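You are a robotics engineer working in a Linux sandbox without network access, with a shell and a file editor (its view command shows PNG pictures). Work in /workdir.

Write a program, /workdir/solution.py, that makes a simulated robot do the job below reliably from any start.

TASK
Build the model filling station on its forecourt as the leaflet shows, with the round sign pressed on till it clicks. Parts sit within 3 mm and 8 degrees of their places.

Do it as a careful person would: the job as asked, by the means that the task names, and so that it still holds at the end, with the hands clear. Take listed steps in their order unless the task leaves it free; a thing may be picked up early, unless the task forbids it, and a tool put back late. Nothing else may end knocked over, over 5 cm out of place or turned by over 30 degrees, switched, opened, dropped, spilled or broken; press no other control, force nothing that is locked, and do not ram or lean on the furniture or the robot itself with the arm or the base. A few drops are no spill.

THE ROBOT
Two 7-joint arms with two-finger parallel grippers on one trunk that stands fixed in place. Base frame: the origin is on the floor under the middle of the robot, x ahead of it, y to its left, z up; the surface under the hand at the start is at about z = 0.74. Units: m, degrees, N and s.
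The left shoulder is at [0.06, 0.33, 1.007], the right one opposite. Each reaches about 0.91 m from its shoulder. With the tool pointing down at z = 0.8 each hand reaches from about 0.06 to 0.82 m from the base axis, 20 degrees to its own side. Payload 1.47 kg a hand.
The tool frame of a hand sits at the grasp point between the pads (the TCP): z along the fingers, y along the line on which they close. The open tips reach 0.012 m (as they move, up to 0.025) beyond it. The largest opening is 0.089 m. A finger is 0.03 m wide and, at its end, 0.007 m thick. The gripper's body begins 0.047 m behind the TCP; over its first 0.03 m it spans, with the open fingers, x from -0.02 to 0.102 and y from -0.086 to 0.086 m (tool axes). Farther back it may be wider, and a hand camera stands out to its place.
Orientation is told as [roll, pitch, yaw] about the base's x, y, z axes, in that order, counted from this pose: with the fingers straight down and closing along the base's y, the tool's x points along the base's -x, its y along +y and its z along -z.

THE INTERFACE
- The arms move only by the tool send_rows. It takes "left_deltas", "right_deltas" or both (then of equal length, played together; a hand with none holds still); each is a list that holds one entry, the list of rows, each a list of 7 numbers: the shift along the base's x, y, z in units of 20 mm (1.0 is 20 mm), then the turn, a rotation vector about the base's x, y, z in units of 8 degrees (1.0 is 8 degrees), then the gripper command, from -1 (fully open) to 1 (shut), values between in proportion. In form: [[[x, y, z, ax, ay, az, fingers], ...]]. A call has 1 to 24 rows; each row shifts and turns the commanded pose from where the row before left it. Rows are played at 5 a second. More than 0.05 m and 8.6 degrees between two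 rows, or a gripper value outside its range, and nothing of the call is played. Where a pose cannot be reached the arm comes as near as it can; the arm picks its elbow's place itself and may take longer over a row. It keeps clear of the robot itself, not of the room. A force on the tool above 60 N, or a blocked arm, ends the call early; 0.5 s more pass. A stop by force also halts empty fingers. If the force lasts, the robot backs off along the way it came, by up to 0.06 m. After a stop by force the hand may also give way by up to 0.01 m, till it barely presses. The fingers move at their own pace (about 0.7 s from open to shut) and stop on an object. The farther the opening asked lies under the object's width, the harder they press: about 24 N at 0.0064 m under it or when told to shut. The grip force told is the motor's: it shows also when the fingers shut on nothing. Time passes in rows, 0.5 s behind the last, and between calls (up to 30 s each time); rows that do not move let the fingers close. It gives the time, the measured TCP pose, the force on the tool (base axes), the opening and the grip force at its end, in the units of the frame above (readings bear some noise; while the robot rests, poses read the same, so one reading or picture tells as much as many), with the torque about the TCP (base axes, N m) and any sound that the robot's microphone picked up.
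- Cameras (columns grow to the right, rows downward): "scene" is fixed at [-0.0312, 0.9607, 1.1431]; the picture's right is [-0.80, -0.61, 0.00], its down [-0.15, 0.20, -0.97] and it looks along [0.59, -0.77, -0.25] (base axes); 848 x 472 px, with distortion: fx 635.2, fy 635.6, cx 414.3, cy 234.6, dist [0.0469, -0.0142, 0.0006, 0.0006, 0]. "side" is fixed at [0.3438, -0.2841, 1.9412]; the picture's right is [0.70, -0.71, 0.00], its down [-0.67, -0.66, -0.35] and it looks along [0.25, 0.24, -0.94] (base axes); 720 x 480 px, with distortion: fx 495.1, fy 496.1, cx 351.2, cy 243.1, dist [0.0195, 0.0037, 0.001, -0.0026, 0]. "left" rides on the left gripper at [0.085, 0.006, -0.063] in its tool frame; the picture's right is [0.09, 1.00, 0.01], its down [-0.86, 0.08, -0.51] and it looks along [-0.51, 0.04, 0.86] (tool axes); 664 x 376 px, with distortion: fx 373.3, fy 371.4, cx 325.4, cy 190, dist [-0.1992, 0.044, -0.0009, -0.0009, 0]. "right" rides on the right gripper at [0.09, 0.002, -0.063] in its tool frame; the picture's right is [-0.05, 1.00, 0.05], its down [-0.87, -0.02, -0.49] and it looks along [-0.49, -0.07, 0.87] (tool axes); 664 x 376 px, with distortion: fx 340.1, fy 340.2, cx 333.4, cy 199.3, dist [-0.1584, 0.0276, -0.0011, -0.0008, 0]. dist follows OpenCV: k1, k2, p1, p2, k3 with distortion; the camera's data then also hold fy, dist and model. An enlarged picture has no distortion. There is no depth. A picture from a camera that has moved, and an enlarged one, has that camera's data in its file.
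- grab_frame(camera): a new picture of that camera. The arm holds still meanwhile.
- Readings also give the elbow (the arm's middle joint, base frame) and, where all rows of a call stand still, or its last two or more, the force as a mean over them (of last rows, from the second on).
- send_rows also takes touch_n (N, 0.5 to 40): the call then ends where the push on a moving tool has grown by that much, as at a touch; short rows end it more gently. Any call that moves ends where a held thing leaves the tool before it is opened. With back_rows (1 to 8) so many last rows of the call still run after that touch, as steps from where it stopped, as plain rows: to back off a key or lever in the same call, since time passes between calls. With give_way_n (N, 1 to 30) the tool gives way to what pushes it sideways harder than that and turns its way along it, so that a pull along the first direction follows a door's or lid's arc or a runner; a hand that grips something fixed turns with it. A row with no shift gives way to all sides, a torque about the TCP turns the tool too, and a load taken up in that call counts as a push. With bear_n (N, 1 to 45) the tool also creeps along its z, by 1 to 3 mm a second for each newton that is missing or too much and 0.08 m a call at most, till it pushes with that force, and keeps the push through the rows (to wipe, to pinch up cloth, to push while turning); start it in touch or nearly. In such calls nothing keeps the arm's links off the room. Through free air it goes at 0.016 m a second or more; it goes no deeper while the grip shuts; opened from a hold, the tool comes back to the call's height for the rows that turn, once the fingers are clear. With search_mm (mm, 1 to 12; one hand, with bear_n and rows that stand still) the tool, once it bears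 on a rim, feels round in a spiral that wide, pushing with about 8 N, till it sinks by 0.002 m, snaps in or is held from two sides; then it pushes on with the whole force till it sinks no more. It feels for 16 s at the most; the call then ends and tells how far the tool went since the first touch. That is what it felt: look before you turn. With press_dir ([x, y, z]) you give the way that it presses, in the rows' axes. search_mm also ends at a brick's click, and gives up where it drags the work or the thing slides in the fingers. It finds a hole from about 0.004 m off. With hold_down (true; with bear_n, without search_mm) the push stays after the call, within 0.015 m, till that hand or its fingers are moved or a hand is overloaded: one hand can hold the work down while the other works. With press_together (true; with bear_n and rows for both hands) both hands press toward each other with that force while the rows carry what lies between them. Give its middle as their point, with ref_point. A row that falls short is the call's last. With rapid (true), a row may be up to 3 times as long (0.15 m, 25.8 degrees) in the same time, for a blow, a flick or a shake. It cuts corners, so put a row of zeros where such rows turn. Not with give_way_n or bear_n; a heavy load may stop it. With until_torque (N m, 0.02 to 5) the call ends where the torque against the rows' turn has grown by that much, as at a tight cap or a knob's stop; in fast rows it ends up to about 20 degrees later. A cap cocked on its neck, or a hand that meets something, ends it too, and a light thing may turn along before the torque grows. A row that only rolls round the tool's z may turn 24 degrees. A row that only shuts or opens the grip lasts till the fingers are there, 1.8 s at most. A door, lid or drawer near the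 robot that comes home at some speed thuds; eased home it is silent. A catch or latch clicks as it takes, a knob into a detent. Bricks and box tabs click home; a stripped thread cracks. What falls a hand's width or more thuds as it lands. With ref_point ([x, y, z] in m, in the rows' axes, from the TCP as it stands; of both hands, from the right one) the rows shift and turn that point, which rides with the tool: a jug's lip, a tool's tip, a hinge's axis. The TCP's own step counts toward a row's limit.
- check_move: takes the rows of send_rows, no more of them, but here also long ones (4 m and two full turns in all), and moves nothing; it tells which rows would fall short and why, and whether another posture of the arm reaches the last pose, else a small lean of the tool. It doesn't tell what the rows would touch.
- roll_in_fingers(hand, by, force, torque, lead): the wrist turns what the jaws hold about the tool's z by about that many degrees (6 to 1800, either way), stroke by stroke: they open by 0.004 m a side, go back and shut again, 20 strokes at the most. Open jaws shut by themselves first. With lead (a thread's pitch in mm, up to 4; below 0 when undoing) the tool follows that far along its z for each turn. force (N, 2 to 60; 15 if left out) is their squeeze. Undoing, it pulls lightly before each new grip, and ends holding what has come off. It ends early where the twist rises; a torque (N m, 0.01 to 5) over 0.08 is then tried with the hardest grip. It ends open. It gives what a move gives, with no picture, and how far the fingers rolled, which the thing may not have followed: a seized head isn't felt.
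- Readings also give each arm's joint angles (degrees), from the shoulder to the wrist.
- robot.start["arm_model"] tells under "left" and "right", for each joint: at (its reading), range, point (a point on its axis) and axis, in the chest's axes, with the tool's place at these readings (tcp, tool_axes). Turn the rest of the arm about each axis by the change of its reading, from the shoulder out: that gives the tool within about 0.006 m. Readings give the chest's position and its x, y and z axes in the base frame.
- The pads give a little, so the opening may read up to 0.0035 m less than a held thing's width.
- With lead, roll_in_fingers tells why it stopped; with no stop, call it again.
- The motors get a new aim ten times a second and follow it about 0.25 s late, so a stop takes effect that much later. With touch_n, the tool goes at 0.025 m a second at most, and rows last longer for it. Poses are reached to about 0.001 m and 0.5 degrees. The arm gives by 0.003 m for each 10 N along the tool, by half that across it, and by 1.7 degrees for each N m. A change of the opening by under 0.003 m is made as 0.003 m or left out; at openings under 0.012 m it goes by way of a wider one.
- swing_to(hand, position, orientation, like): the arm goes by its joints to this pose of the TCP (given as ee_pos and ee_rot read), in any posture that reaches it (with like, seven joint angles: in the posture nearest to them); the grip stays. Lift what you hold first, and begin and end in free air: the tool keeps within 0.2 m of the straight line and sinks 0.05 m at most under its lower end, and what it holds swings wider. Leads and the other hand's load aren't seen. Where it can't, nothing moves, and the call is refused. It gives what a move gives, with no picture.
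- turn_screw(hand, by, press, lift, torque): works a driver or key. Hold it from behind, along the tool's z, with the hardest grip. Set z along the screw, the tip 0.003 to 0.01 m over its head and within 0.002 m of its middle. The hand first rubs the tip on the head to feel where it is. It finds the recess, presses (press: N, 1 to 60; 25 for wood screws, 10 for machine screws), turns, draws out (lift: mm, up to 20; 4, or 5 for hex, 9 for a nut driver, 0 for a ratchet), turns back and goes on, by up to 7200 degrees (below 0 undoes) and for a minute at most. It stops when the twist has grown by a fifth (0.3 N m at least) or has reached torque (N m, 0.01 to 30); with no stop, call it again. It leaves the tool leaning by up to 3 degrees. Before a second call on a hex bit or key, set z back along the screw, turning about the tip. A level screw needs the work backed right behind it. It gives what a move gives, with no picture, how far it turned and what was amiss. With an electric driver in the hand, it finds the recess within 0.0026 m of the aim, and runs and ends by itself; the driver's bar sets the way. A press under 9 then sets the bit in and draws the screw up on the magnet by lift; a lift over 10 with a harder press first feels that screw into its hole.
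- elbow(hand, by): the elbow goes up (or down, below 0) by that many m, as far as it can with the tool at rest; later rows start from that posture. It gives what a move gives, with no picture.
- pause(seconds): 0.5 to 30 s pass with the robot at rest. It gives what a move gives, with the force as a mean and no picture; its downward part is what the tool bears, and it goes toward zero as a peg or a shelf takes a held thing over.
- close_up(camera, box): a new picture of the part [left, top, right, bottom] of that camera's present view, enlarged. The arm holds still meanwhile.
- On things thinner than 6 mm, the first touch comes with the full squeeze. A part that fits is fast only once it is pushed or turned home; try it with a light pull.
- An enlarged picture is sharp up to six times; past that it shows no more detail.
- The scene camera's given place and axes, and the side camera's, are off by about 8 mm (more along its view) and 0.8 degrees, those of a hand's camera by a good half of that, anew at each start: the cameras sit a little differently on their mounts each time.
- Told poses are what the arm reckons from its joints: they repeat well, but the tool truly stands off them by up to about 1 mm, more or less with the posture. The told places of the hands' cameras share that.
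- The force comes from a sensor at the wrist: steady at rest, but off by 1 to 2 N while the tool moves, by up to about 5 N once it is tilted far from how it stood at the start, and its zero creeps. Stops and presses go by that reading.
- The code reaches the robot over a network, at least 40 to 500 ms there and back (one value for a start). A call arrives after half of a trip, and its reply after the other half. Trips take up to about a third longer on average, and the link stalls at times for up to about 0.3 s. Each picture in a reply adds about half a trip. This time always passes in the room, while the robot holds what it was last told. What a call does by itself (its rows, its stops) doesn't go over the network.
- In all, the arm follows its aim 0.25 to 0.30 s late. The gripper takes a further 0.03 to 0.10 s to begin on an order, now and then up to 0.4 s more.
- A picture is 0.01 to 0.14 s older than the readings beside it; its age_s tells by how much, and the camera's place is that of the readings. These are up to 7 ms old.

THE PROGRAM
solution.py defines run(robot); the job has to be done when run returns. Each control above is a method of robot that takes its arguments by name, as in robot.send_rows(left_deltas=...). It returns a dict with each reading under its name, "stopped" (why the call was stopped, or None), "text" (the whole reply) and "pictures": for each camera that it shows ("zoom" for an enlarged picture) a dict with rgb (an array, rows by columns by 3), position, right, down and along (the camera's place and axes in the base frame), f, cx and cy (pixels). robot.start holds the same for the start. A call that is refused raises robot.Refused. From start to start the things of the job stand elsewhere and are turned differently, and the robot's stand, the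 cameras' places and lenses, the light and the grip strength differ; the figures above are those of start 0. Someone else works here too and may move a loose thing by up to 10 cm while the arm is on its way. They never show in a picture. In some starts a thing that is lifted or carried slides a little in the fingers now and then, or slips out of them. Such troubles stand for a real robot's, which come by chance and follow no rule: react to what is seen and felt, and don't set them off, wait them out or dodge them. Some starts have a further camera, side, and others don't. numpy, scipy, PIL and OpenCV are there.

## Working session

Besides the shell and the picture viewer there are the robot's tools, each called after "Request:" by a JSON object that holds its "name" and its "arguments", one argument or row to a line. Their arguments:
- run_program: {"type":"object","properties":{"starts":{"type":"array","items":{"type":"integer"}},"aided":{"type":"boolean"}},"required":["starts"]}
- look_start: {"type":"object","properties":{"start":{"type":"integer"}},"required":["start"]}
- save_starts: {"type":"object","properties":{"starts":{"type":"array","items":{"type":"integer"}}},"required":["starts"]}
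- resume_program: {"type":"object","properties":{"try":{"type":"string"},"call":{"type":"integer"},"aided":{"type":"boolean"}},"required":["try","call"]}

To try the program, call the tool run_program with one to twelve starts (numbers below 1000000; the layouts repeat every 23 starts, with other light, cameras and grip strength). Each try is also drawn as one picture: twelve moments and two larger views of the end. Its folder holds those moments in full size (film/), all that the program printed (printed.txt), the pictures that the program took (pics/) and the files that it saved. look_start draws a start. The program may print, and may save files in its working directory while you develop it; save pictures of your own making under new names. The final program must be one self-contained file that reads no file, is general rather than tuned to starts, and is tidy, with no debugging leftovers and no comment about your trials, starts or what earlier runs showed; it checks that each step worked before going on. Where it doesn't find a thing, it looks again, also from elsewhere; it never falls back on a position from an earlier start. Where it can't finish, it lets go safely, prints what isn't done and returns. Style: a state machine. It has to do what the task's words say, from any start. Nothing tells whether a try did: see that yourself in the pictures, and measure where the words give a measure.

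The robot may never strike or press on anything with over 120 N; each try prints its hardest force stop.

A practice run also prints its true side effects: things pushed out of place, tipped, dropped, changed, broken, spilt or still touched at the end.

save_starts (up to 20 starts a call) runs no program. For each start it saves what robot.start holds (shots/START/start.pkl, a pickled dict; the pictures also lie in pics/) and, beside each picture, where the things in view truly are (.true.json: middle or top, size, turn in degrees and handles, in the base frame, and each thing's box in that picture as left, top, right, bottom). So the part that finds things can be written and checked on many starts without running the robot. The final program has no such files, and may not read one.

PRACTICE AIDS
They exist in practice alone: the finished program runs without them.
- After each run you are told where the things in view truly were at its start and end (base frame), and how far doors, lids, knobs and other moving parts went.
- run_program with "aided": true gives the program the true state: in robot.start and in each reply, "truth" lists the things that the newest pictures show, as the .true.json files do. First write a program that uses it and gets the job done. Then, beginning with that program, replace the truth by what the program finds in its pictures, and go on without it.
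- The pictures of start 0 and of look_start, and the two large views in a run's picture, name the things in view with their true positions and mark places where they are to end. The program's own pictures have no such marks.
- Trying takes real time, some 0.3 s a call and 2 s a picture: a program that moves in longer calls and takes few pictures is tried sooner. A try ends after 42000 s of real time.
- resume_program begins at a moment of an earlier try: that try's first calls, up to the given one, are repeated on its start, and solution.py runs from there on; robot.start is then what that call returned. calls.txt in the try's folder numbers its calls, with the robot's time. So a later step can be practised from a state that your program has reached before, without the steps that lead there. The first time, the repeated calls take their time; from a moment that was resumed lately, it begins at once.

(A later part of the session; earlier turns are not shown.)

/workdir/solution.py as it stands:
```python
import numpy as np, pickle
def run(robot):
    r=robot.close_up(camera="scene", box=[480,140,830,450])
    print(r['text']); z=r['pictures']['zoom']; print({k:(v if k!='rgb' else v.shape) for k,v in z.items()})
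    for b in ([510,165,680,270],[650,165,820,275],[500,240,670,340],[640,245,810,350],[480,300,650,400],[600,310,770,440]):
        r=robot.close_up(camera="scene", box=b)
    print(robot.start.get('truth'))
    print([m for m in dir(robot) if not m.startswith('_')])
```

View /workdir/tmp/leaf.png

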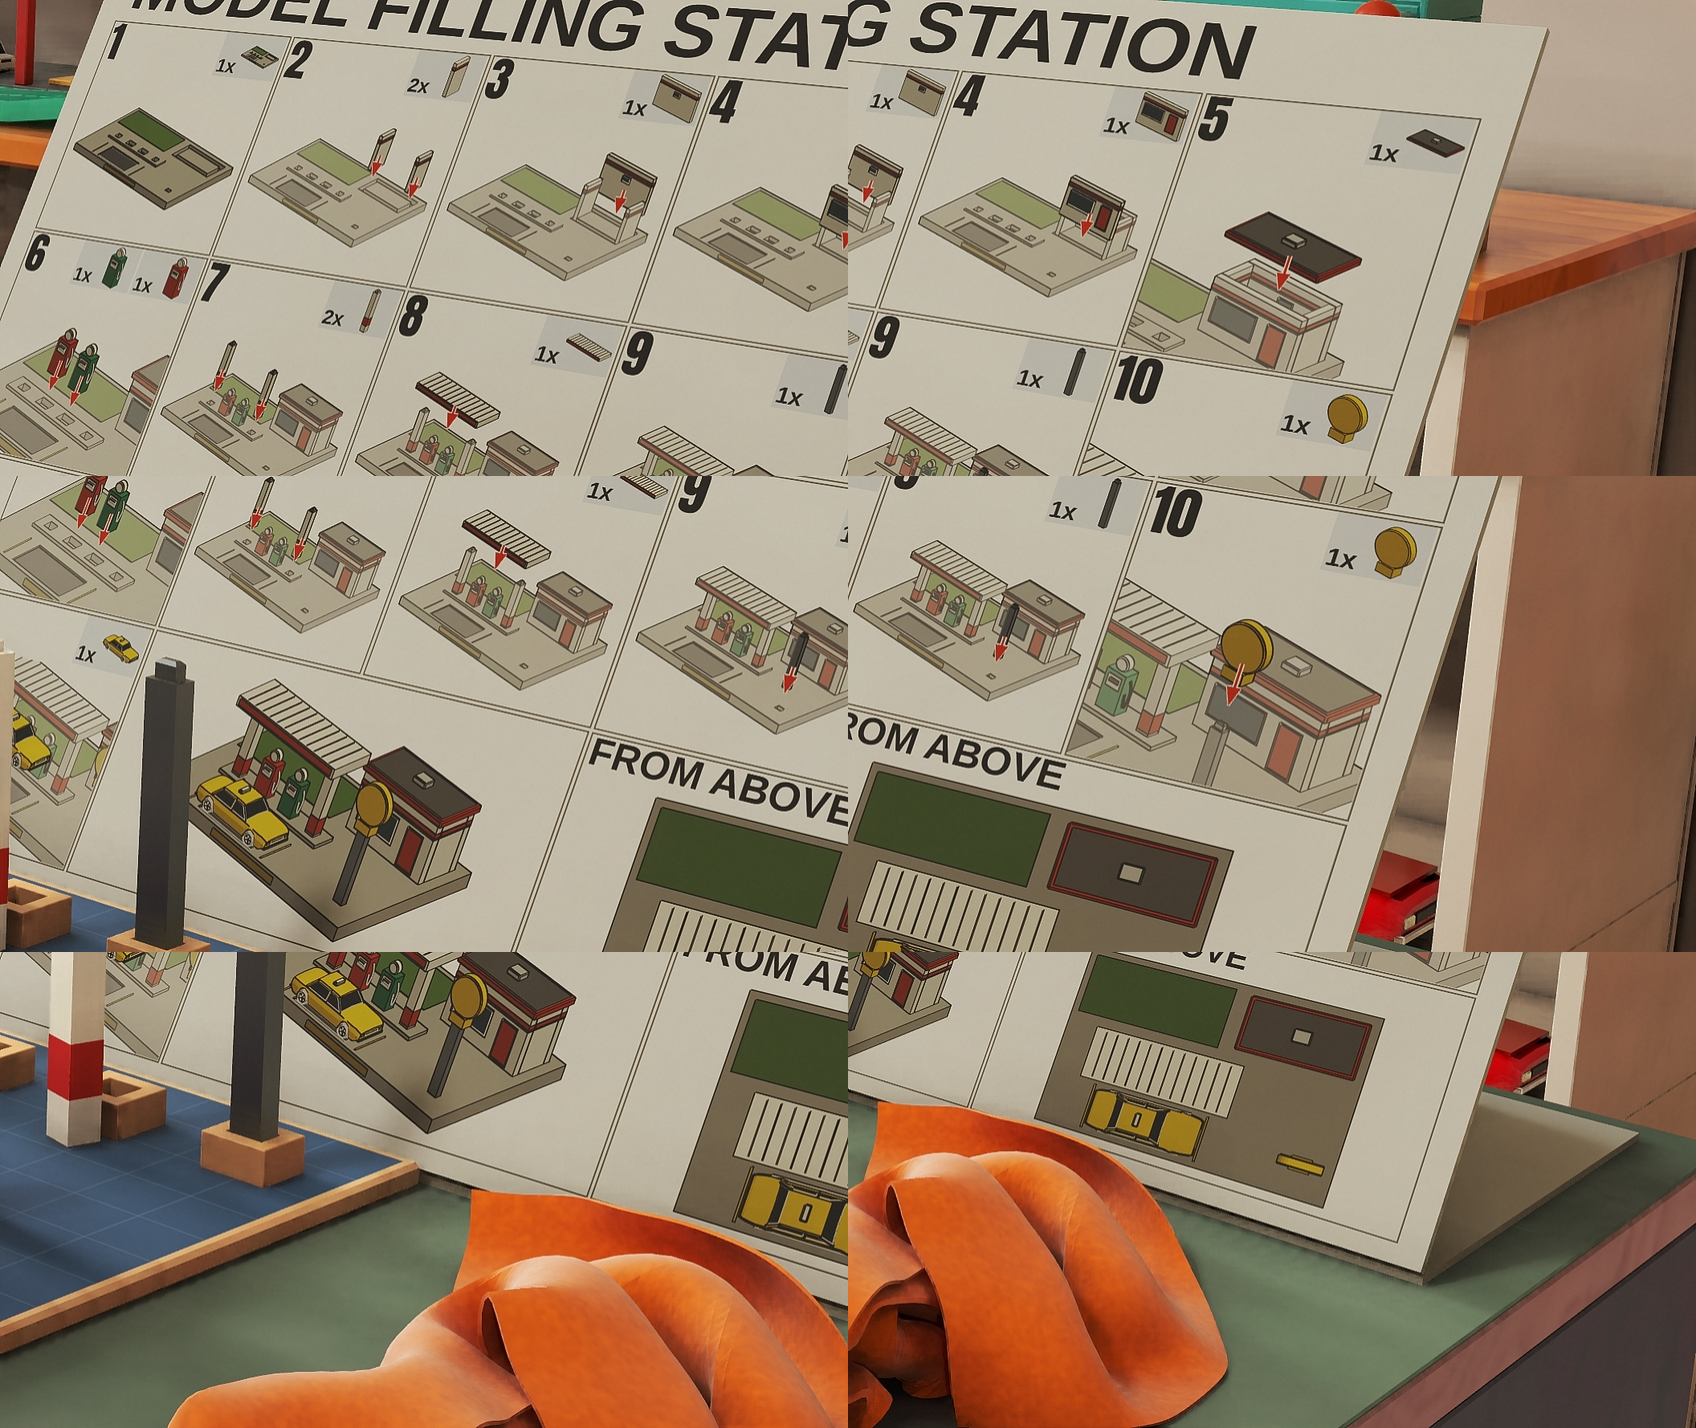

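```bash
mkdir -p /workdir/dev; cd /workdir; cat > dev/probe_base.py <<'E'
import numpy as np, pickle, time, cv2
from scipy.spatial.transform import Rotation as Rot
R0=np.diag([-1.,1,-1])
def rpy2R(a): return Rot.from_euler('xyz',a,degrees=True).as_matrix()@R0
def R2rpy(R): return Rot.from_matrix(R@R0).as_euler('xyz',degrees=True)
class B:
    def __init__(s,robot):
        s.r=robot; s.last=robot.start; s.g={'left':-1,'right':-1}; s.shots=[]
    def pose(s,h): return np.array(s.last[h+'_ee_pos']), rpy2R(s.last[h+'_ee_rot'])
    def rows(s,h,p,R,g=None,step=0.045,ang=8):
        p0,Ra=s.pose(h)
        d=np.array(p)-p0; rv=Rot.from_matrix(R@Ra.T).as_rotvec(degrees=True)
        n=int(max(1,np.ceil(np.linalg.norm(d)/step),np.ceil(np.linalg.norm(rv)/ang)))
        if g is not None: s.g[h]=g
        return [list(d/n/0.02)+list(rv/n/8)+[s.g[h]] for _ in range(n)]
    def move(s,h,p,R=None,g=None,step=0.045,**kw):
        if R is None: R=s.pose(h)[1]
        rows=s.rows(h,p,R,g,step)
        for i in range(0,len(rows),24):
            t=time.time()
            s.last=s.r.send_rows(**{h+'_deltas':[rows[i:i+24]]},**kw)
            print('move',h,np.round(p,4),'->',s.last[h+'_ee_pos'],s.last[h+'_ee_rot'],s.last['stopped'],'F',s.last[h+'_force'],'w',s.last[h+'_grip_width'],list(s.last['pictures']),'t',s.last['time_s'])
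        return s.last
    def shot(s,h,box=None,tag=''):
        r=s.r.grab_frame(camera=h) if box is None else s.r.close_up(camera=h,box=[int(v) for v in box])
        p=r['pictures'][h if box is None else 'zoom']
        s.shots.append(dict(p,tag=tag,truth=r.get('truth'),hand=h)); return p
    def zoom_at(s,h,P,size,tag=''):
        c=s.r.grab_frame(camera=h)['pictures'][h] if getattr(s,'ck',None)!=(h,tuple(s.last[h+'_ee_pos']) if h in s.g else 0) else s.cam
        s.cam=c; s.ck=(h,tuple(s.last[h+'_ee_pos']) if h in s.g else 0)
        Rc=np.array([c['right'],c['down'],c['along']]); q=Rc@(np.array(P)-c['position'])
        K=np.array([[c['f'],0,c['cx']],[0,c['fy'],c['cy']],[0,0,1]])
        uv=cv2.projectPoints(q.reshape(1,3),np.zeros(3),np.zeros(3),K,np.array(c['dist'],float))[0].ravel()
        H,W=c['rgb'].shape[:2]
        hh=size/2*c['f']/q[2]; ww=hh*W/H
        return s.shot(h,[max(0,uv[0]-ww),max(0,uv[1]-hh),min(W,uv[0]+ww),min(H,uv[1]+hh)],tag)
    def look(s,h,P,dist,yaw,tilt=0):
        """camera axis through P from dist; tool yaw; tilt = tool pitch"""
        R=rpy2R([0,tilt,yaw])
        along=R@np.array([-0.5,0,0.866]); cam=np.array(P)-dist*along
        return s.move(h,cam-R@np.array([0.087,0,-0.063]),R)
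    def save(s): pickle.dump(s.shots,open('shots.pkl','wb'))
def T(robot,name,k=0): return [t for t in robot.start['truth'] if t['name']==name][k]
E
cat dev/probe_base.py > solution.py; cat >> solution.py <<'E'
def run(robot):
    b=B(robot)
    fc=T(robot,'plaster forecourt'); c=np.array(fc['centre'])+[0,0,0.01]; yaw=fc['yaw']
    Rf=Rot.from_euler('z',yaw,degrees=True).as_matrix()
    b.look('right',c,0.36,yaw+90,30)
    print(b.last['text'])
    b.shot('right',tag='fc')
    b.zoom_at('right',c,0.21,'fc')
    for x in (-0.075,0.075):
        for y in (-0.05,0.05):
            b.zoom_at('right',c+Rf@[x,y,0],0.105,'fcq')
    b.look('right',c,0.3,yaw+90,-10)
    for x in (-0.075,0.075):
        for y in (-0.05,0.05):
            b.zoom_at('right',c+Rf@[x,y,0],0.09,'fcq')
    b.save()
E
```

```text
(no output)
```

Request:
{"name": "run_program", "arguments": {
  "starts": [0],
  "aided": true
}}

```text
start 0: the program ran to its end; ended at 13 s after 14 calls; force stops 0; side effects: none; picture: runs/004_start0/film.png
truly, at the start (base frame, m): shop front middle [0.762, 0.267, 0.786], turned 94.0 degrees; long shop wall middle [0.657, 0.26, 0.786], turned -86.0 degrees; short shop wall middle [0.706, 0.304, 0.786], turned -176.0 degrees; short shop wall middle [0.726, 0.23, 0.786], turned -177.0 degrees; shop roof middle [0.545, 0.312, 0.757], turned 87.0 degrees; red fuel pump middle [0.668, -0.205, 0.777], turned 118.0 degrees; green fuel pump middle [0.674, -0.259, 0.777], turned -28.0 degrees; canopy column middle [0.786, -0.204, 0.798], turned 90.0 degrees; canopy column middle [0.781, -0.237, 0.798], turned 16.0 degrees; station canopy middle [0.605, -0.296, 0.754], turned 138.0 degrees; sign pole middle [0.81, -0.296, 0.798], turned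 96.0 degrees; model taxi middle [0.406, 0.304, 0.756], turned -155.0 degrees; round sign middle [0.622, -0.224, 0.754], turned -103.0 degrees; plaster forecourt middle [0.626, -0.005, 0.758], turned -86.0 degrees; blue project board middle [0.656, -0.003, 0.75], turned -86.0 degrees
truly, at the end (base frame, m): shop front middle [0.762, 0.267, 0.786], turned 94.0 degrees; long shop wall middle [0.657, 0.26, 0.786], turned -86.0 degrees; short shop wall middle [0.706, 0.304, 0.786], turned -176.0 degrees; short shop wall middle [0.726, 0.23, 0.786], turned -177.0 degrees; shop roof middle [0.545, 0.312, 0.757], turned 87.0 degrees; red fuel pump middle [0.668, -0.205, 0.777], turned 118.0 degrees; green fuel pump middle [0.674, -0.259, 0.777], turned -28.0 degrees; canopy column middle [0.786, -0.204, 0.798], turned 90.0 degrees; canopy column middle [0.781, -0.237, 0.798], turned 16.0 degrees; station canopy middle [0.605, -0.296, 0.754], turned 138.0 degrees; sign pole middle [0.81, -0.296, 0.798], turned 96.0 degrees; model taxi middle [0.406, 0.304, 0.756], turned -155.0 degrees; round sign middle [0.622, -0.224, 0.754], turned -103.0 degrees; plaster forecourt middle [0.626, -0.005, 0.758], turned -86.0 degrees; blue project board middle [0.656, -0.003, 0.75], turned -86.0 degrees; club t-shirt middle [0.92, 0.05, 0.776], its own corners (two of the hem, then the upper outer ends) [[0.92, -0.031, 0.741], [0.896, 0.047, 0.741], [1.015, 0.076, 0.743], [0.857, -0.014, 0.744]], the middle of its top edge [0.964, 0.147, 0.741], 17% lying open
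move right [ 0.6697 -0.0019  1.0299] -> [0.5825, -0.0979, 1.0368] [0.0, 17.3, 2.1] None F [0.2, 0.2, -0.2] w 0.0889 [] t 2.2
time_s: 2.2
left_ee_pos: [0.4616, 0.6549, 1.0412]
left_ee_rot: [0.0, 0.0, 0.0]
left_force: [0.2, -0.1, -0.2]
left_ft_torque: [0.02, 0.01, 0.0]
left_grip_width: 0.0889
left_finger_force: 0.1
left_joint angles: [-12.9, 8.2, -28.3, 95.9, 4.0, 76.9, 138.2]
left_elbow: [0.14, 0.374, 1.2898]
right_ee_pos: [0.5825, -0.0979, 1.0368]
right_ee_rot: [0.0, 17.3, 2.1]
right_force: [0.2, 0.2, -0.2]
right_ft_torque: [-0.02, 0.04, 0.0]
right_grip_width: 0.0889
right_finger_force: 0.0
right_joint angles: [175.4, -60.5, -94.1, 42.0, -54.0, 122.1, -136.4]
right_elbow: [0.3199, -0.298, 1.148]
right hand out of reach, approached as far as the arm can: row 5 (row 5: joint 1 at its end (1 is at the shoulder); short by 0.042 m and 4.0 degrees)
right joints allow a turn about the tool's z of: [310.0, -40.0]
chest position: [0.0001, -0.0001, 1.007]
chest axes: [[1.0, 0.0001, 0.0], [-0.0001, 1.0, 0.0], [0.0, 0.0, 1.0]]
move right [ 0.53   -0.0117  0.9509] -> [0.5303, -0.0126, 0.9506] [-0.4, -9.9, 4.4] None F [-0.2, 0.4, 0.1] w 0.0889 [] t 9.2
```

```bash
cd /workdir; cat > dev/mont.py <<'E'
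import sys,cv2,numpy as np,glob
def mont(files,cols,out,scale=1.0):
    ims=[cv2.imread(f) if isinstance(f,str) else f for f in files]
    H=max(i.shape[0] for i in ims); W=max(i.shape[1] for i in ims)
    ims=[cv2.copyMakeBorder(i,0,H-i.shape[0],0,W-i.shape[1],cv2.BORDER_CONSTANT) for i in ims]
    while len(ims)%cols: ims.append(ims[0]*0)
    m=np.vstack([np.hstack(ims[i:i+cols]) for i in range(0,len(ims),cols)])
    if scale!=1: m=cv2.resize(m,None,fx=scale,fy=scale,interpolation=cv2.INTER_AREA)
    cv2.imwrite(out,m); return m.shape
if __name__=='__main__':
    print(mont(sys.argv[4:],int(sys.argv[1]),sys.argv[2],float(sys.argv[3])))
E
ls runs/004_start0 runs/004_start0/pics | tr '\n' ' '; python3 dev/mont.py 2 tmp/m.png 1 runs/004_start0/pics/00[1-9]_zoom.png runs/004_start0/pics/01*_zoom.png runs/004_start0/pics/001_right.png
```

```text
runs/004_start0: calls.txt film film.png pics printed.txt shots.pkl solution.py  runs/004_start0/pics: 000_left.json 000_left.png 000_right.json 000_right.png 000_scene.json 000_scene.png 000_side.json 000_side.png 002_right.json 002_right.png 003_right.json 003_right.png 004_zoom.json 004_zoom.png 005_zoom.json 005_zoom.png 006_zoom.json 006_zoom.png 008_zoom.json 008_zoom.png 009_zoom.json 009_zoom.png 011_right.json 011_right.png 012_zoom.json 012_zoom.png 013_zoom.json 013_zoom.png 015_zoom.json 015_zoom.png 016_zoom.json 016_zoom.png [ WARN:0@0.074] global loadsave.cpp:275 findDecoder imread_('runs/004_start0/pics/001_right.png'): can't open/read file: check file path/integrity
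Traceback (most recent call last):
  File "/workdir/dev/mont.py", line 11, in <module>
    print(mont(sys.argv[4:],int(sys.argv[1]),sys.argv[2],float(sys.argv[3])))
          ~~~~^^^^^^^^^^^^^^^^^^^^^^^^^^^^^^^^^^^^^^^^^^^^^^^^^^^^^^^^^^^^^^
  File "/workdir/dev/mont.py", line 4, in mont
    H=max(i.shape[0] for i in ims); W=max(i.shape[1] for i in ims)
  File "/workdir/dev/mont.py", line 4, in <genexpr>
    H=max(i.shape[0] for i in ims); W=max(i.shape[1] for i in ims)
          ^^^^^^^
AttributeError: 'NoneType' object has no attribute 'shape'
```

View /workdir/tmp/m.png

```text
The path /workdir/tmp/m.png does not exist. Please provide a valid path.
```

```bash
cd /workdir; python3 dev/mont.py 3 tmp/m.png 1 runs/004_start0/pics/*_zoom.png runs/004_start0/pics/002_right.png runs/004_start0/pics/011_right.png; cat runs/004_start0/calls.txt | tr '\n' ';'; cat runs/004_start0/pics/005_zoom.json
```

```text
(1508, 1992, 3)
1 2.2 s send_rows;2 2.7 s grab_frame;3 3.4 s grab_frame;4 4.1 s close_up;5 4.8 s close_up;6 5.5 s close_up;7 6.2 s close_up;8 7.0 s close_up;9 9.2 s send_rows;10 9.7 s grab_frame;11 10.4 s close_up;12 11.1 s close_up;13 11.8 s close_up;14 12.6 s close_up;{"position": [0.5157, -0.0996, 1.1232], "right": [-0.003, 0.9981, -0.0616], "down": [0.9782, 0.0158, 0.2071], "along": [0.2076, -0.0596, -0.9764], "f": 1056.3, "cx": -262.5, "cy": 244.4, "age_s": 0.053}
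```

View /workdir/tmp/m.png

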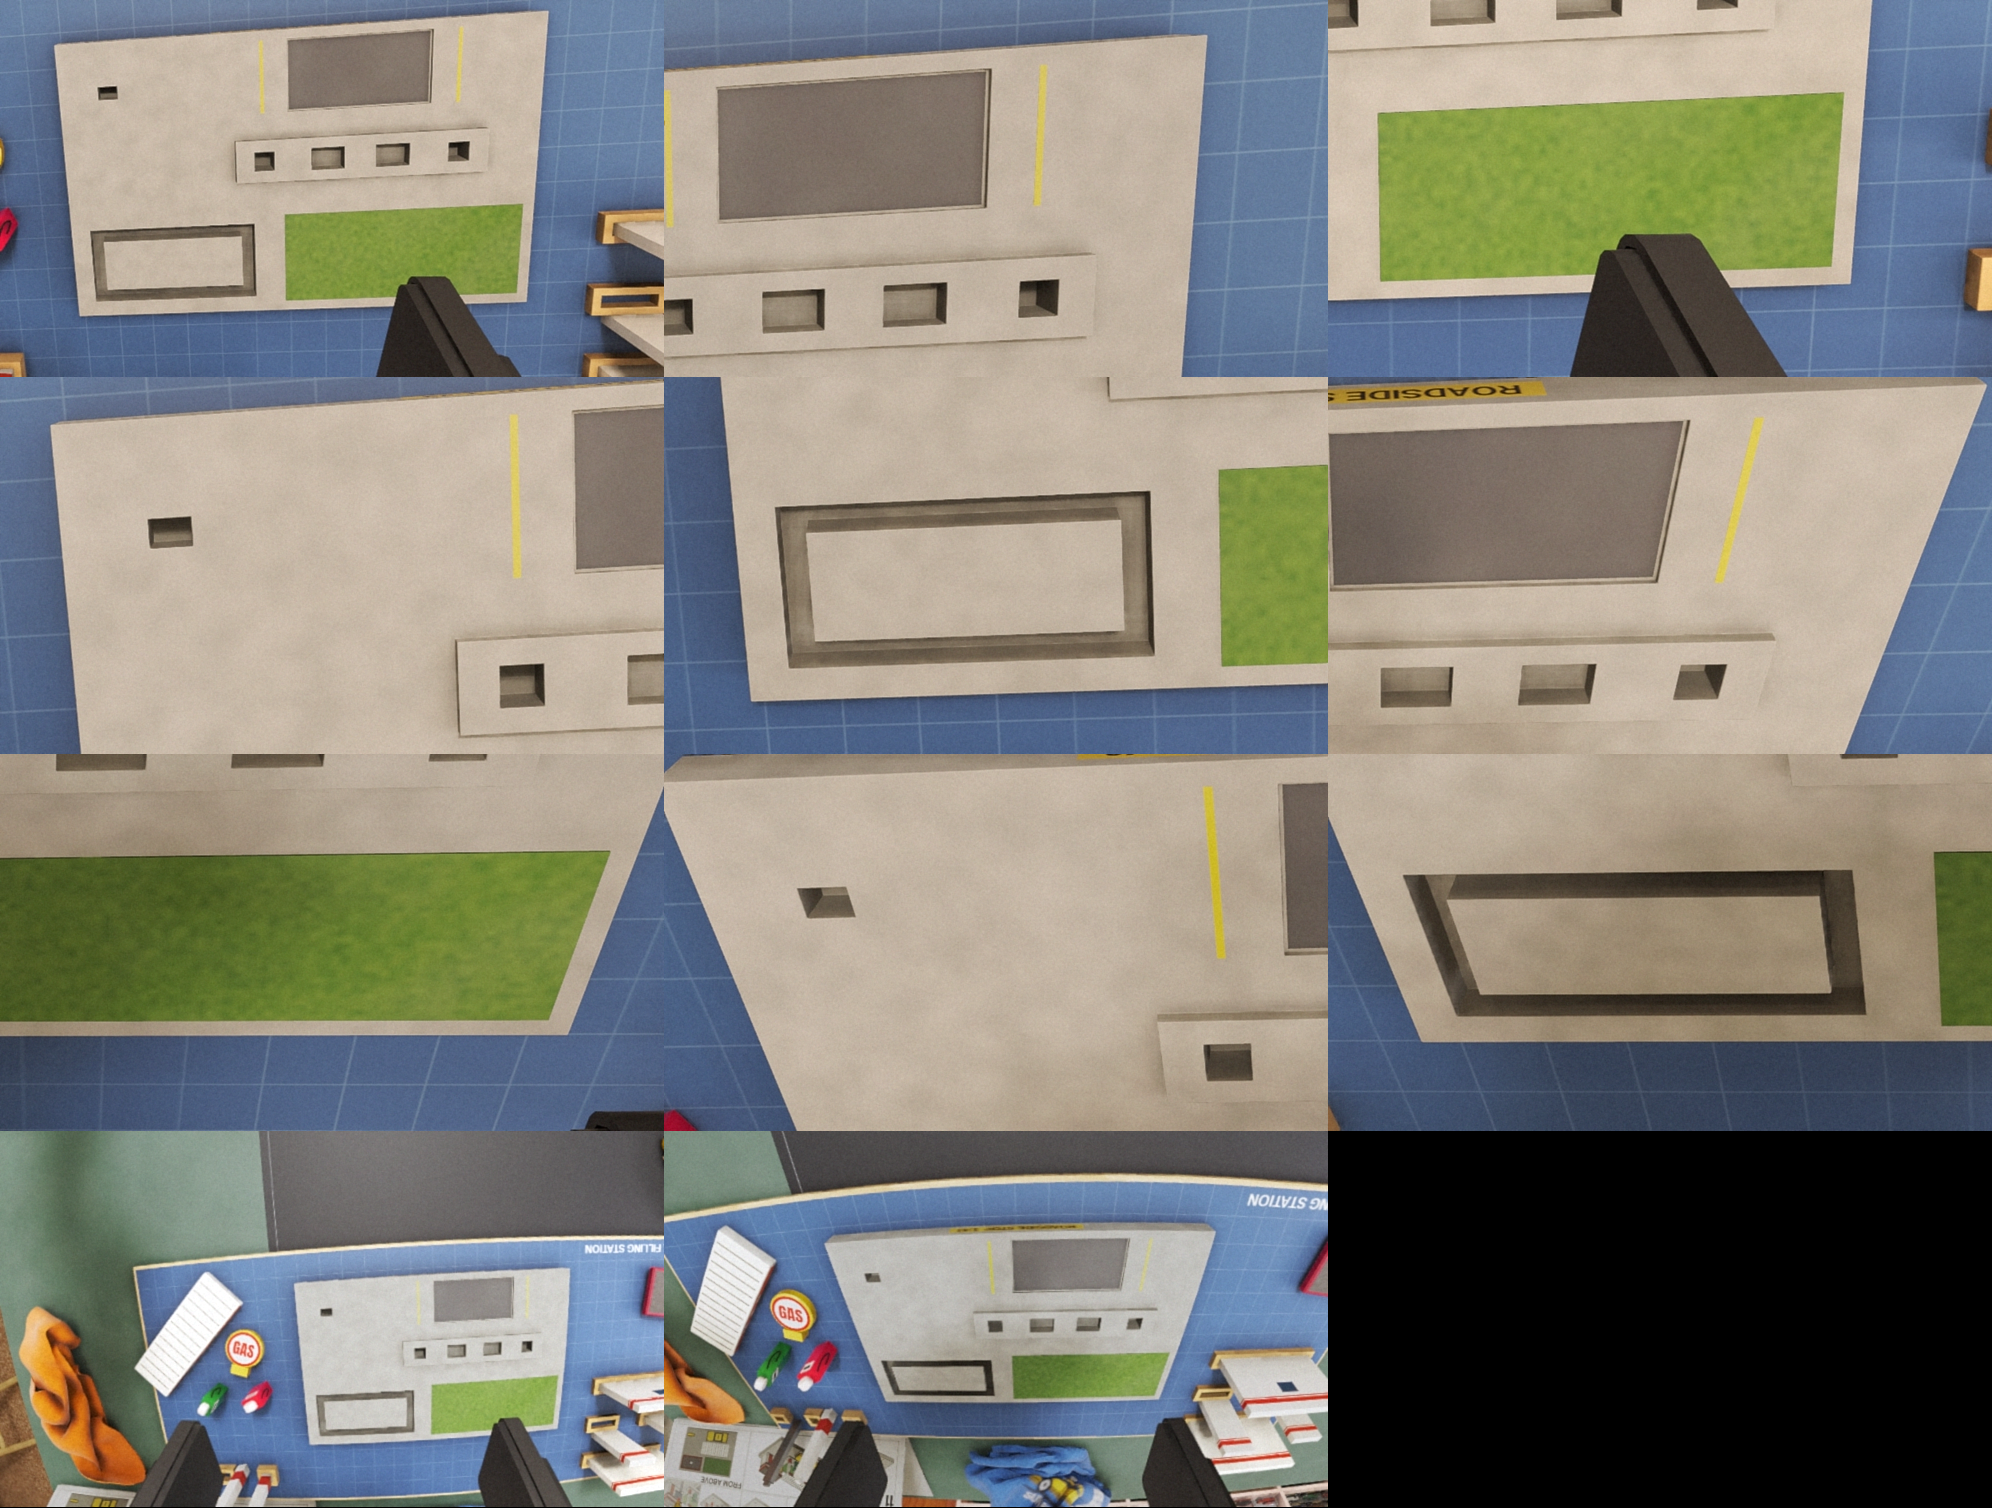

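```bash
cd /workdir; cat >> dev/probe_base.py <<'E'

class Kin:
    def __init__(s,m,chest):
        s.at=np.array(m['at']); s.rng=np.array(m['range']); s.pt=np.array(m['point'])+chest
        s.ax=np.array(m['axis']); s.ax/=np.linalg.norm(s.ax,axis=1)[:,None]
        s.tcp=np.array(m['tcp'])+chest; s.R=np.array(m['tool_axes']).T
    def fk(s,q):
        R=np.eye(3); t=np.zeros(3); P=[];A=[]
        for i in range(7):
            P.append(R@s.pt[i]+t); A.append(R@s.ax[i])
            Ri=Rot.from_rotvec(s.ax[i]*np.radians(q[i]-s.at[i])).as_matrix()
            t=R@(s.pt[i]-Ri@s.pt[i])+t; R=R@Ri
        return R@s.tcp+t,R@s.R,np.array(P),np.array(A)
    def ik(s,p,R,q0,rest=None,it=100):
        q=np.array(q0,float)
        for k in range(it):
            pp,RR,P,A=s.fk(q)
            e=np.r_[p-pp,0.3*Rot.from_matrix(R@RR.T).as_rotvec()]
            J=np.vstack([np.cross(A,pp-P).T,0.3*A.T])
            Ji=J.T@np.linalg.inv(J@J.T+1e-4*np.eye(6))
            dq=Ji@e
            if rest is not None and k<it-20: dq+=(np.eye(7)-Ji@J)@(0.2*np.radians(rest-q)*[0,0,1,0,1,0,0])
            dq*=min(1,0.3/max(np.abs(dq).max(),1e-9))
            q=np.clip(q+np.degrees(dq),s.rng[:,0]+1,s.rng[:,1]-1)
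        return q,np.linalg.norm(e)
def swing(b,h,p,R):
    K=Kin(b.r.start['arm_model'][h],np.array(b.r.start['chest position']))
    sg=1 if h=='right' else -1
    az=np.degrees(np.arctan2(p[1]+sg*0.33,p[0]-0.06))
    best=None
    for q7 in (-120,0,120):
        q,e=K.ik(np.array(p),R,[sg*az,10,0,80,0,70,q7],np.zeros(7))
        if best is None or e<best[1]-1e-4: best=(q,e)
    q,e=best
    print('ik',np.round(q),round(e,4))
    try:
        b.last=b.r.swing_to(hand=h,position=[float(v) for v in p],orientation=[float(v) for v in R2rpy(R)],like=[float(v) for v in q])
        print('swing',np.round(p,4),'->',b.last[h+'_ee_pos'],b.last[h+'_ee_rot'],b.last[h+'_joint angles'],b.last['stopped'],b.last['time_s'])
    except b.r.Refused as ex: print('refused',ex)
def look(b,h,P,dist,yaw,tilt=0,sw=False):
    R=rpy2R([0,tilt,yaw])
    along=R@np.array([-0.5,0,0.866]); cam=np.array(P)-dist*along
    p=cam-R@np.array([0.087,0,-0.063])
    if sw: swing(b,h,p,R)
    else: b.move(h,p,R); print(b.last[h+'_joint angles'])
E
cat dev/probe_base.py > solution.py; cat >> solution.py <<'E'
def run(robot):
    b=B(robot)
    swing(b,'right',[0.5,-0.25,1.05],rpy2R([0,0,0]))
    swing(b,'left',[0.5,0.3,1.05],rpy2R([0,0,0]))
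    print(b.last['text'])
    for yaw,tilt in ((0,-25),(70,-10),(-70,-10),(0,15)):
        look(b,'right',[0.70,-0.24,0.78],0.33,yaw,tilt)
        for n,k,sz in (('red fuel pump',0,0.075),('green fuel pump',0,0.075),('round sign',0,0.06),('station canopy',0,0.12),('canopy column',0,0.12),('sign pole',0,0.12)):
            b.zoom_at('right',T(robot,n,k)['centre'],sz,n)
    b.move('right',[0.45,-0.3,1.1],rpy2R([0,0,0]))
    for yaw,tilt in ((0,-25),(70,-10),(-70,-10),(0,15)):
        look(b,'left',[0.70,0.27,0.78],0.33,yaw,tilt)
        for n,k,sz in (('long shop wall',0,0.11),('shop front',0,0.11),('short shop wall',0,0.1)):
            b.zoom_at('left',T(robot,n,k)['centre'],sz,n)
        look(b,'left',[0.48,0.31,0.76],0.33,yaw,tilt)
        for n,k,sz in (('shop roof',0,0.09),('model taxi',0,0.09)):
            b.zoom_at('left',T(robot,n,k)['centre'],sz,n)
    b.save()
E
```

```text
(no output)
```

Request:
{"name": "run_program", "arguments": {
  "starts": [0],
  "aided": true
}}

```text
start 0: the program crashed; ended at 77 s after 62 calls; force stops 0; side effects: none; picture: runs/005_start0/film.png
truly, at the start (base frame, m): shop front middle [0.762, 0.267, 0.786], turned 94.0 degrees; long shop wall middle [0.657, 0.26, 0.786], turned -86.0 degrees; short shop wall middle [0.706, 0.304, 0.786], turned -176.0 degrees; short shop wall middle [0.726, 0.23, 0.786], turned -177.0 degrees; shop roof middle [0.545, 0.312, 0.757], turned 87.0 degrees; red fuel pump middle [0.668, -0.205, 0.777], turned 118.0 degrees; green fuel pump middle [0.674, -0.259, 0.777], turned -28.0 degrees; canopy column middle [0.786, -0.204, 0.798], turned 90.0 degrees; canopy column middle [0.781, -0.237, 0.798], turned 16.0 degrees; station canopy middle [0.605, -0.296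, 0.754], turned 138.0 degrees; sign pole middle [0.81, -0.296, 0.798], turned 96.0 degrees; model taxi middle [0.406, 0.304, 0.756], turned -155.0 degrees; round sign middle [0.622, -0.224, 0.754], turned -103.0 degrees; plaster forecourt middle [0.626, -0.005, 0.758], turned -86.0 degrees; blue project board middle [0.656, -0.003, 0.75], turned -86.0 degrees
truly, at the end (base frame, m): shop front middle [0.762, 0.267, 0.786], turned 94.0 degrees; long shop wall middle [0.657, 0.26, 0.786], turned -86.0 degrees; short shop wall middle [0.706, 0.304, 0.786], turned -176.0 degrees; short shop wall middle [0.726, 0.23, 0.786], turned -177.0 degrees; shop roof middle [0.545, 0.312, 0.757], turned 87.0 degrees; red fuel pump middle [0.668, -0.205, 0.777], turned 118.0 degrees; green fuel pump middle [0.674, -0.259, 0.777], turned -28.0 degrees; canopy column middle [0.786, -0.204, 0.798], turned 90.0 degrees; canopy column middle [0.781, -0.237, 0.798], turned 16.0 degrees; station canopy middle [0.605, -0.296, 0.754], turned 138.0 degrees; sign pole middle [0.81, -0.296, 0.798], turned 96.0 degrees; model taxi middle [0.406, 0.304, 0.756], turned -155.0 degrees; round sign middle [0.622, -0.224, 0.754], turned -103.0 degrees; plaster forecourt middle [0.626, -0.005, 0.758], turned -86.0 degrees; blue project board middle [0.656, -0.003, 0.75], turned -86.0 degrees
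[0.6, -0.5, -0.2] w 0.0889 [] t 29.6
[164.1, -64.6, -88.6, 62.9, -76.6, 107.2, -62.3]
move right [ 0.6823 -0.24    1.0154] -> [0.6753, -0.218, 1.0087] [-2.5, 9.7, -14.2] None F [-0.1, 0.2, 0.1] w 0.0889 [] t 37.6
[174.9, -65.9, -91.5, 25.9, -73.2, 120.2, -141.4]
move right [ 0.45 -0.3   1.1 ] -> [0.4506, -0.2997, 1.0998] [-0.2, 0.2, 0.0] None F [0.0, 0.2, -0.4] w 0.0889 [] t 45.9
move left [0.5352 0.27   0.9489] -> [0.5353, 0.27, 0.9491] [0.4, -24.7, -0.2] None F [-0.3, -0.1, -0.3] w 0.0889 [] t 47.7
[8.6, -10.8, -0.7, 141.0, -8.5, 25.6, -165.4]
move left [0.3152 0.31   0.9289] -> [0.3144, 0.3097, 0.9291] [-0.1, -25.3, -0.1] None F [-0.2, 0.1, -0.4] w 0.0889 [] t 52.6
[18.2, -76.2, -15.0, 179.2, -24.3, 53.0, -158.1]
move left [0.6605 0.1615 0.9859] -> [0.6611, 0.1613, 0.9862] [-0.1, -9.8, 70.0] None F [0.2, 0.1, 0.8] w 0.0889 [] t 57.9
[18.8, 30.8, 0.6, 72.3, -10.3, 77.0, -88.3]
move left [0.4405 0.2015 0.9659] -> [0.4404, 0.2014, 0.9655] [0.0, -10.1, 69.9] None F [0.0, -0.2, -0.3] w 0.0889 [] t 63.1
[20.3, -12.3, 3.4, 130.6, -10.6, 62.8, -81.6]
move left [0.6605 0.3785 0.9859] -> [0.6094, 0.3378, 0.9801] [0.1, -10.0, -37.7] None F [0.0, 0.3, 0.0] w 0.0889 [] t 70.6
[124.2, -94.3, -55.7, 99.7, -89.7, 114.5, -175.3]
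move left [0.4405 0.4185 0.9659] -> [0.6081, 0.3374, 0.9809] [0.2, -10.0, -37.7] None F [0.0, 0.0, -0.2] w 0.0889 [] t 74.7
[124.6, -95.0, -54.9, 100.0, -90.4, 115.4, -175.1]
Traceback (most recent call last):
  File "solution.py", line 105, in run
    b.zoom_at('left',T(robot,n,k)['centre'],sz,n)
    ~~~~~~~~~^^^^^^^^^^^^^^^^^^^^^^^^^^^^^^^^^^^^
  File "solution.py", line 36, in zoom_at
    return s.shot(h,[max(0,uv[0]-ww),max(0,uv[1]-hh),min(W,uv[0]+ww),min(H,uv[1]+hh)],tag)
           ~~~~~~^^^^^^^^^^^^^^^^^^^^^^^^^^^^^^^^^^^^^^^^^^^^^^^^^^^^^^^^^^^^^^^^^^^^^^^^^
  File "solution.py", line 25, in shot
    r=s.r.grab_frame(camera=h) if box is None else s.r.close_up(camera=h,box=[int(v) for v in box])
                                                   ~~~~~~~~~~~~^^^^^^^^^^^^^^^^^^^^^^^^^^^^^^^^^^^^
Refused: -91 is not a number from 0 to 376
```

```bash
cd /workdir; head -34 runs/005_start0/printed.txt | cut -c1-200 | grep -v "^left_\|^right_f\|chest"; ls runs/005_start0/pics/*zoom.png | wc -l; python3 dev/mont.py 3 tmp/m.png 0.9 $(ls runs/005_start0/pics/*_zoom.png | head -12)
```

```text
ik [  10.   -6.    0.  110.    0.   76. -170.] 0.0
swing [ 0.5  -0.25  1.05] -> [0.5001, -0.2501, 1.0495] [0.1, 0.1, -0.1] [12.0, -6.2, -1.7, 110.1, 0.0, 76.2, -169.6] None 2.7
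ik [   7.   -8.   -3.  111.   -0.   76. -174.] 0.0093
swing [0.5  0.3  1.05] -> [0.5001, 0.3002, 1.0499] [-0.2, -0.1, 0.2] [8.6, -7.6, -4.5, 111.6, -0.4, 75.9, -175.6] None 10.1
time_s: 10.1
right_ee_pos: [0.4999, -0.2501, 1.0498]
right_ee_rot: [0.1, 0.1, -0.1]
right_grip_width: 0.0889
right_joint angles: [12.1, -6.3, -1.8, 110.2, -0.1, 76.1, -169.5]
right_elbow: [0.0801, -0.3269, 1.304]
move right [ 0.5352 -0.24    0.9489] -> [0.5348, -0.2395, 0.9497] [-0.1, -24.8, 0.3] None F [-0.2, 0.1, -0.2] w 0.0889 [] t 12.0
[11.0, -9.9, 0.8, 139.9, -10.8, 26.1, -159.8]
move right [ 0.6605 -0.3485  0.9859] -> [0.6091, -0.3038, 0.9696] [-2.4, -16.3, 41.5] None F [0.1, -0.1, -0.1] w 0.0889 [] t 20.8
[115.1, -85.0, -67.2, 108.2, -81.3, 93.8, -175.4]
move right [ 0.6605 -0.1315  0.9859] -> [0.661, -0.1317, 0.9872] [0.0, -9.9, -70.2] None F [0.6, -0.5, -0.2] w 0.0889 [] t 29.6
[164.1, -64.6, -88.6, 62.9, -76.6, 107.2, -62.3]
move right [ 0.6823 -0.24    1.0154] -> [0.6753, -0.218, 1.0087] [-2.5, 9.7, -14.2] None F [-0.1, 0.2, 0.1] w 0.0889 [] t 37.6
[174.9, -65.9, -91.5, 25.9, -73.2, 120.2, -141.4]
move right [ 0.45 -0.3   1.1 ] -> [0.4506, -0.2997, 1.0998] [-0.2, 0.2, 0.0] None F [0.0, 0.2, -0.4] w 0.0889 [] t 45.9
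move left [0.5352 0.27   0.9489] -> [0.5353, 0.27, 0.9491] [0.4, -24.7, -0.2] None F [-0.3, -0.1, -0.3] w 0.0889 [] t 47.7
[8.6, -10.8, -0.7, 141.0, -8.5, 25.6, -165.4]
38
(1357, 1793, 3)
```

View /workdir/tmp/m.png

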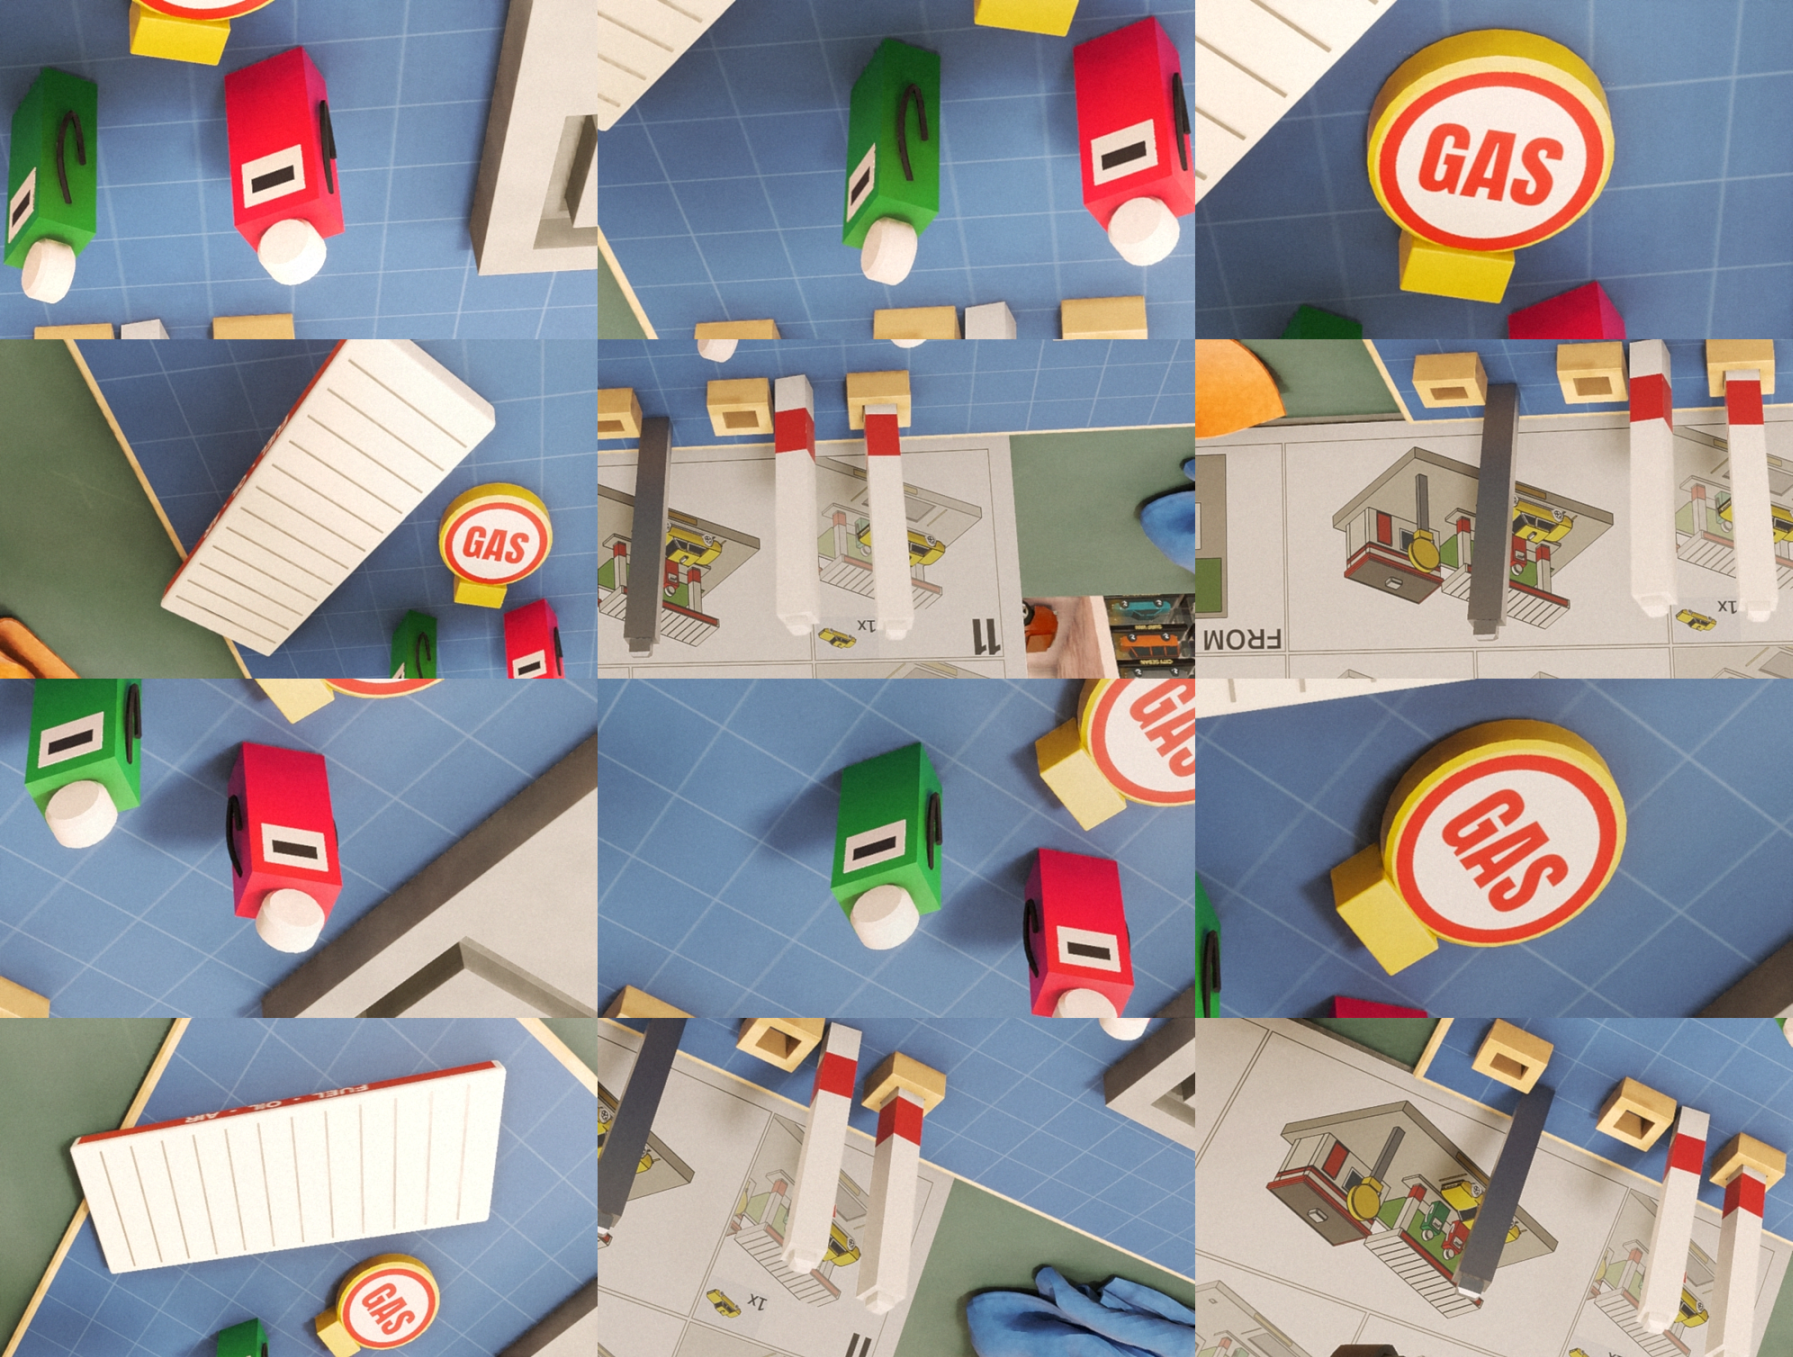

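```bash
cd /workdir; python3 dev/mont.py 3 tmp/m.png 0.9 $(ls runs/005_start0/pics/*_zoom.png | tail -14 | head -12)
```

```text
(1357, 1793, 3)
```

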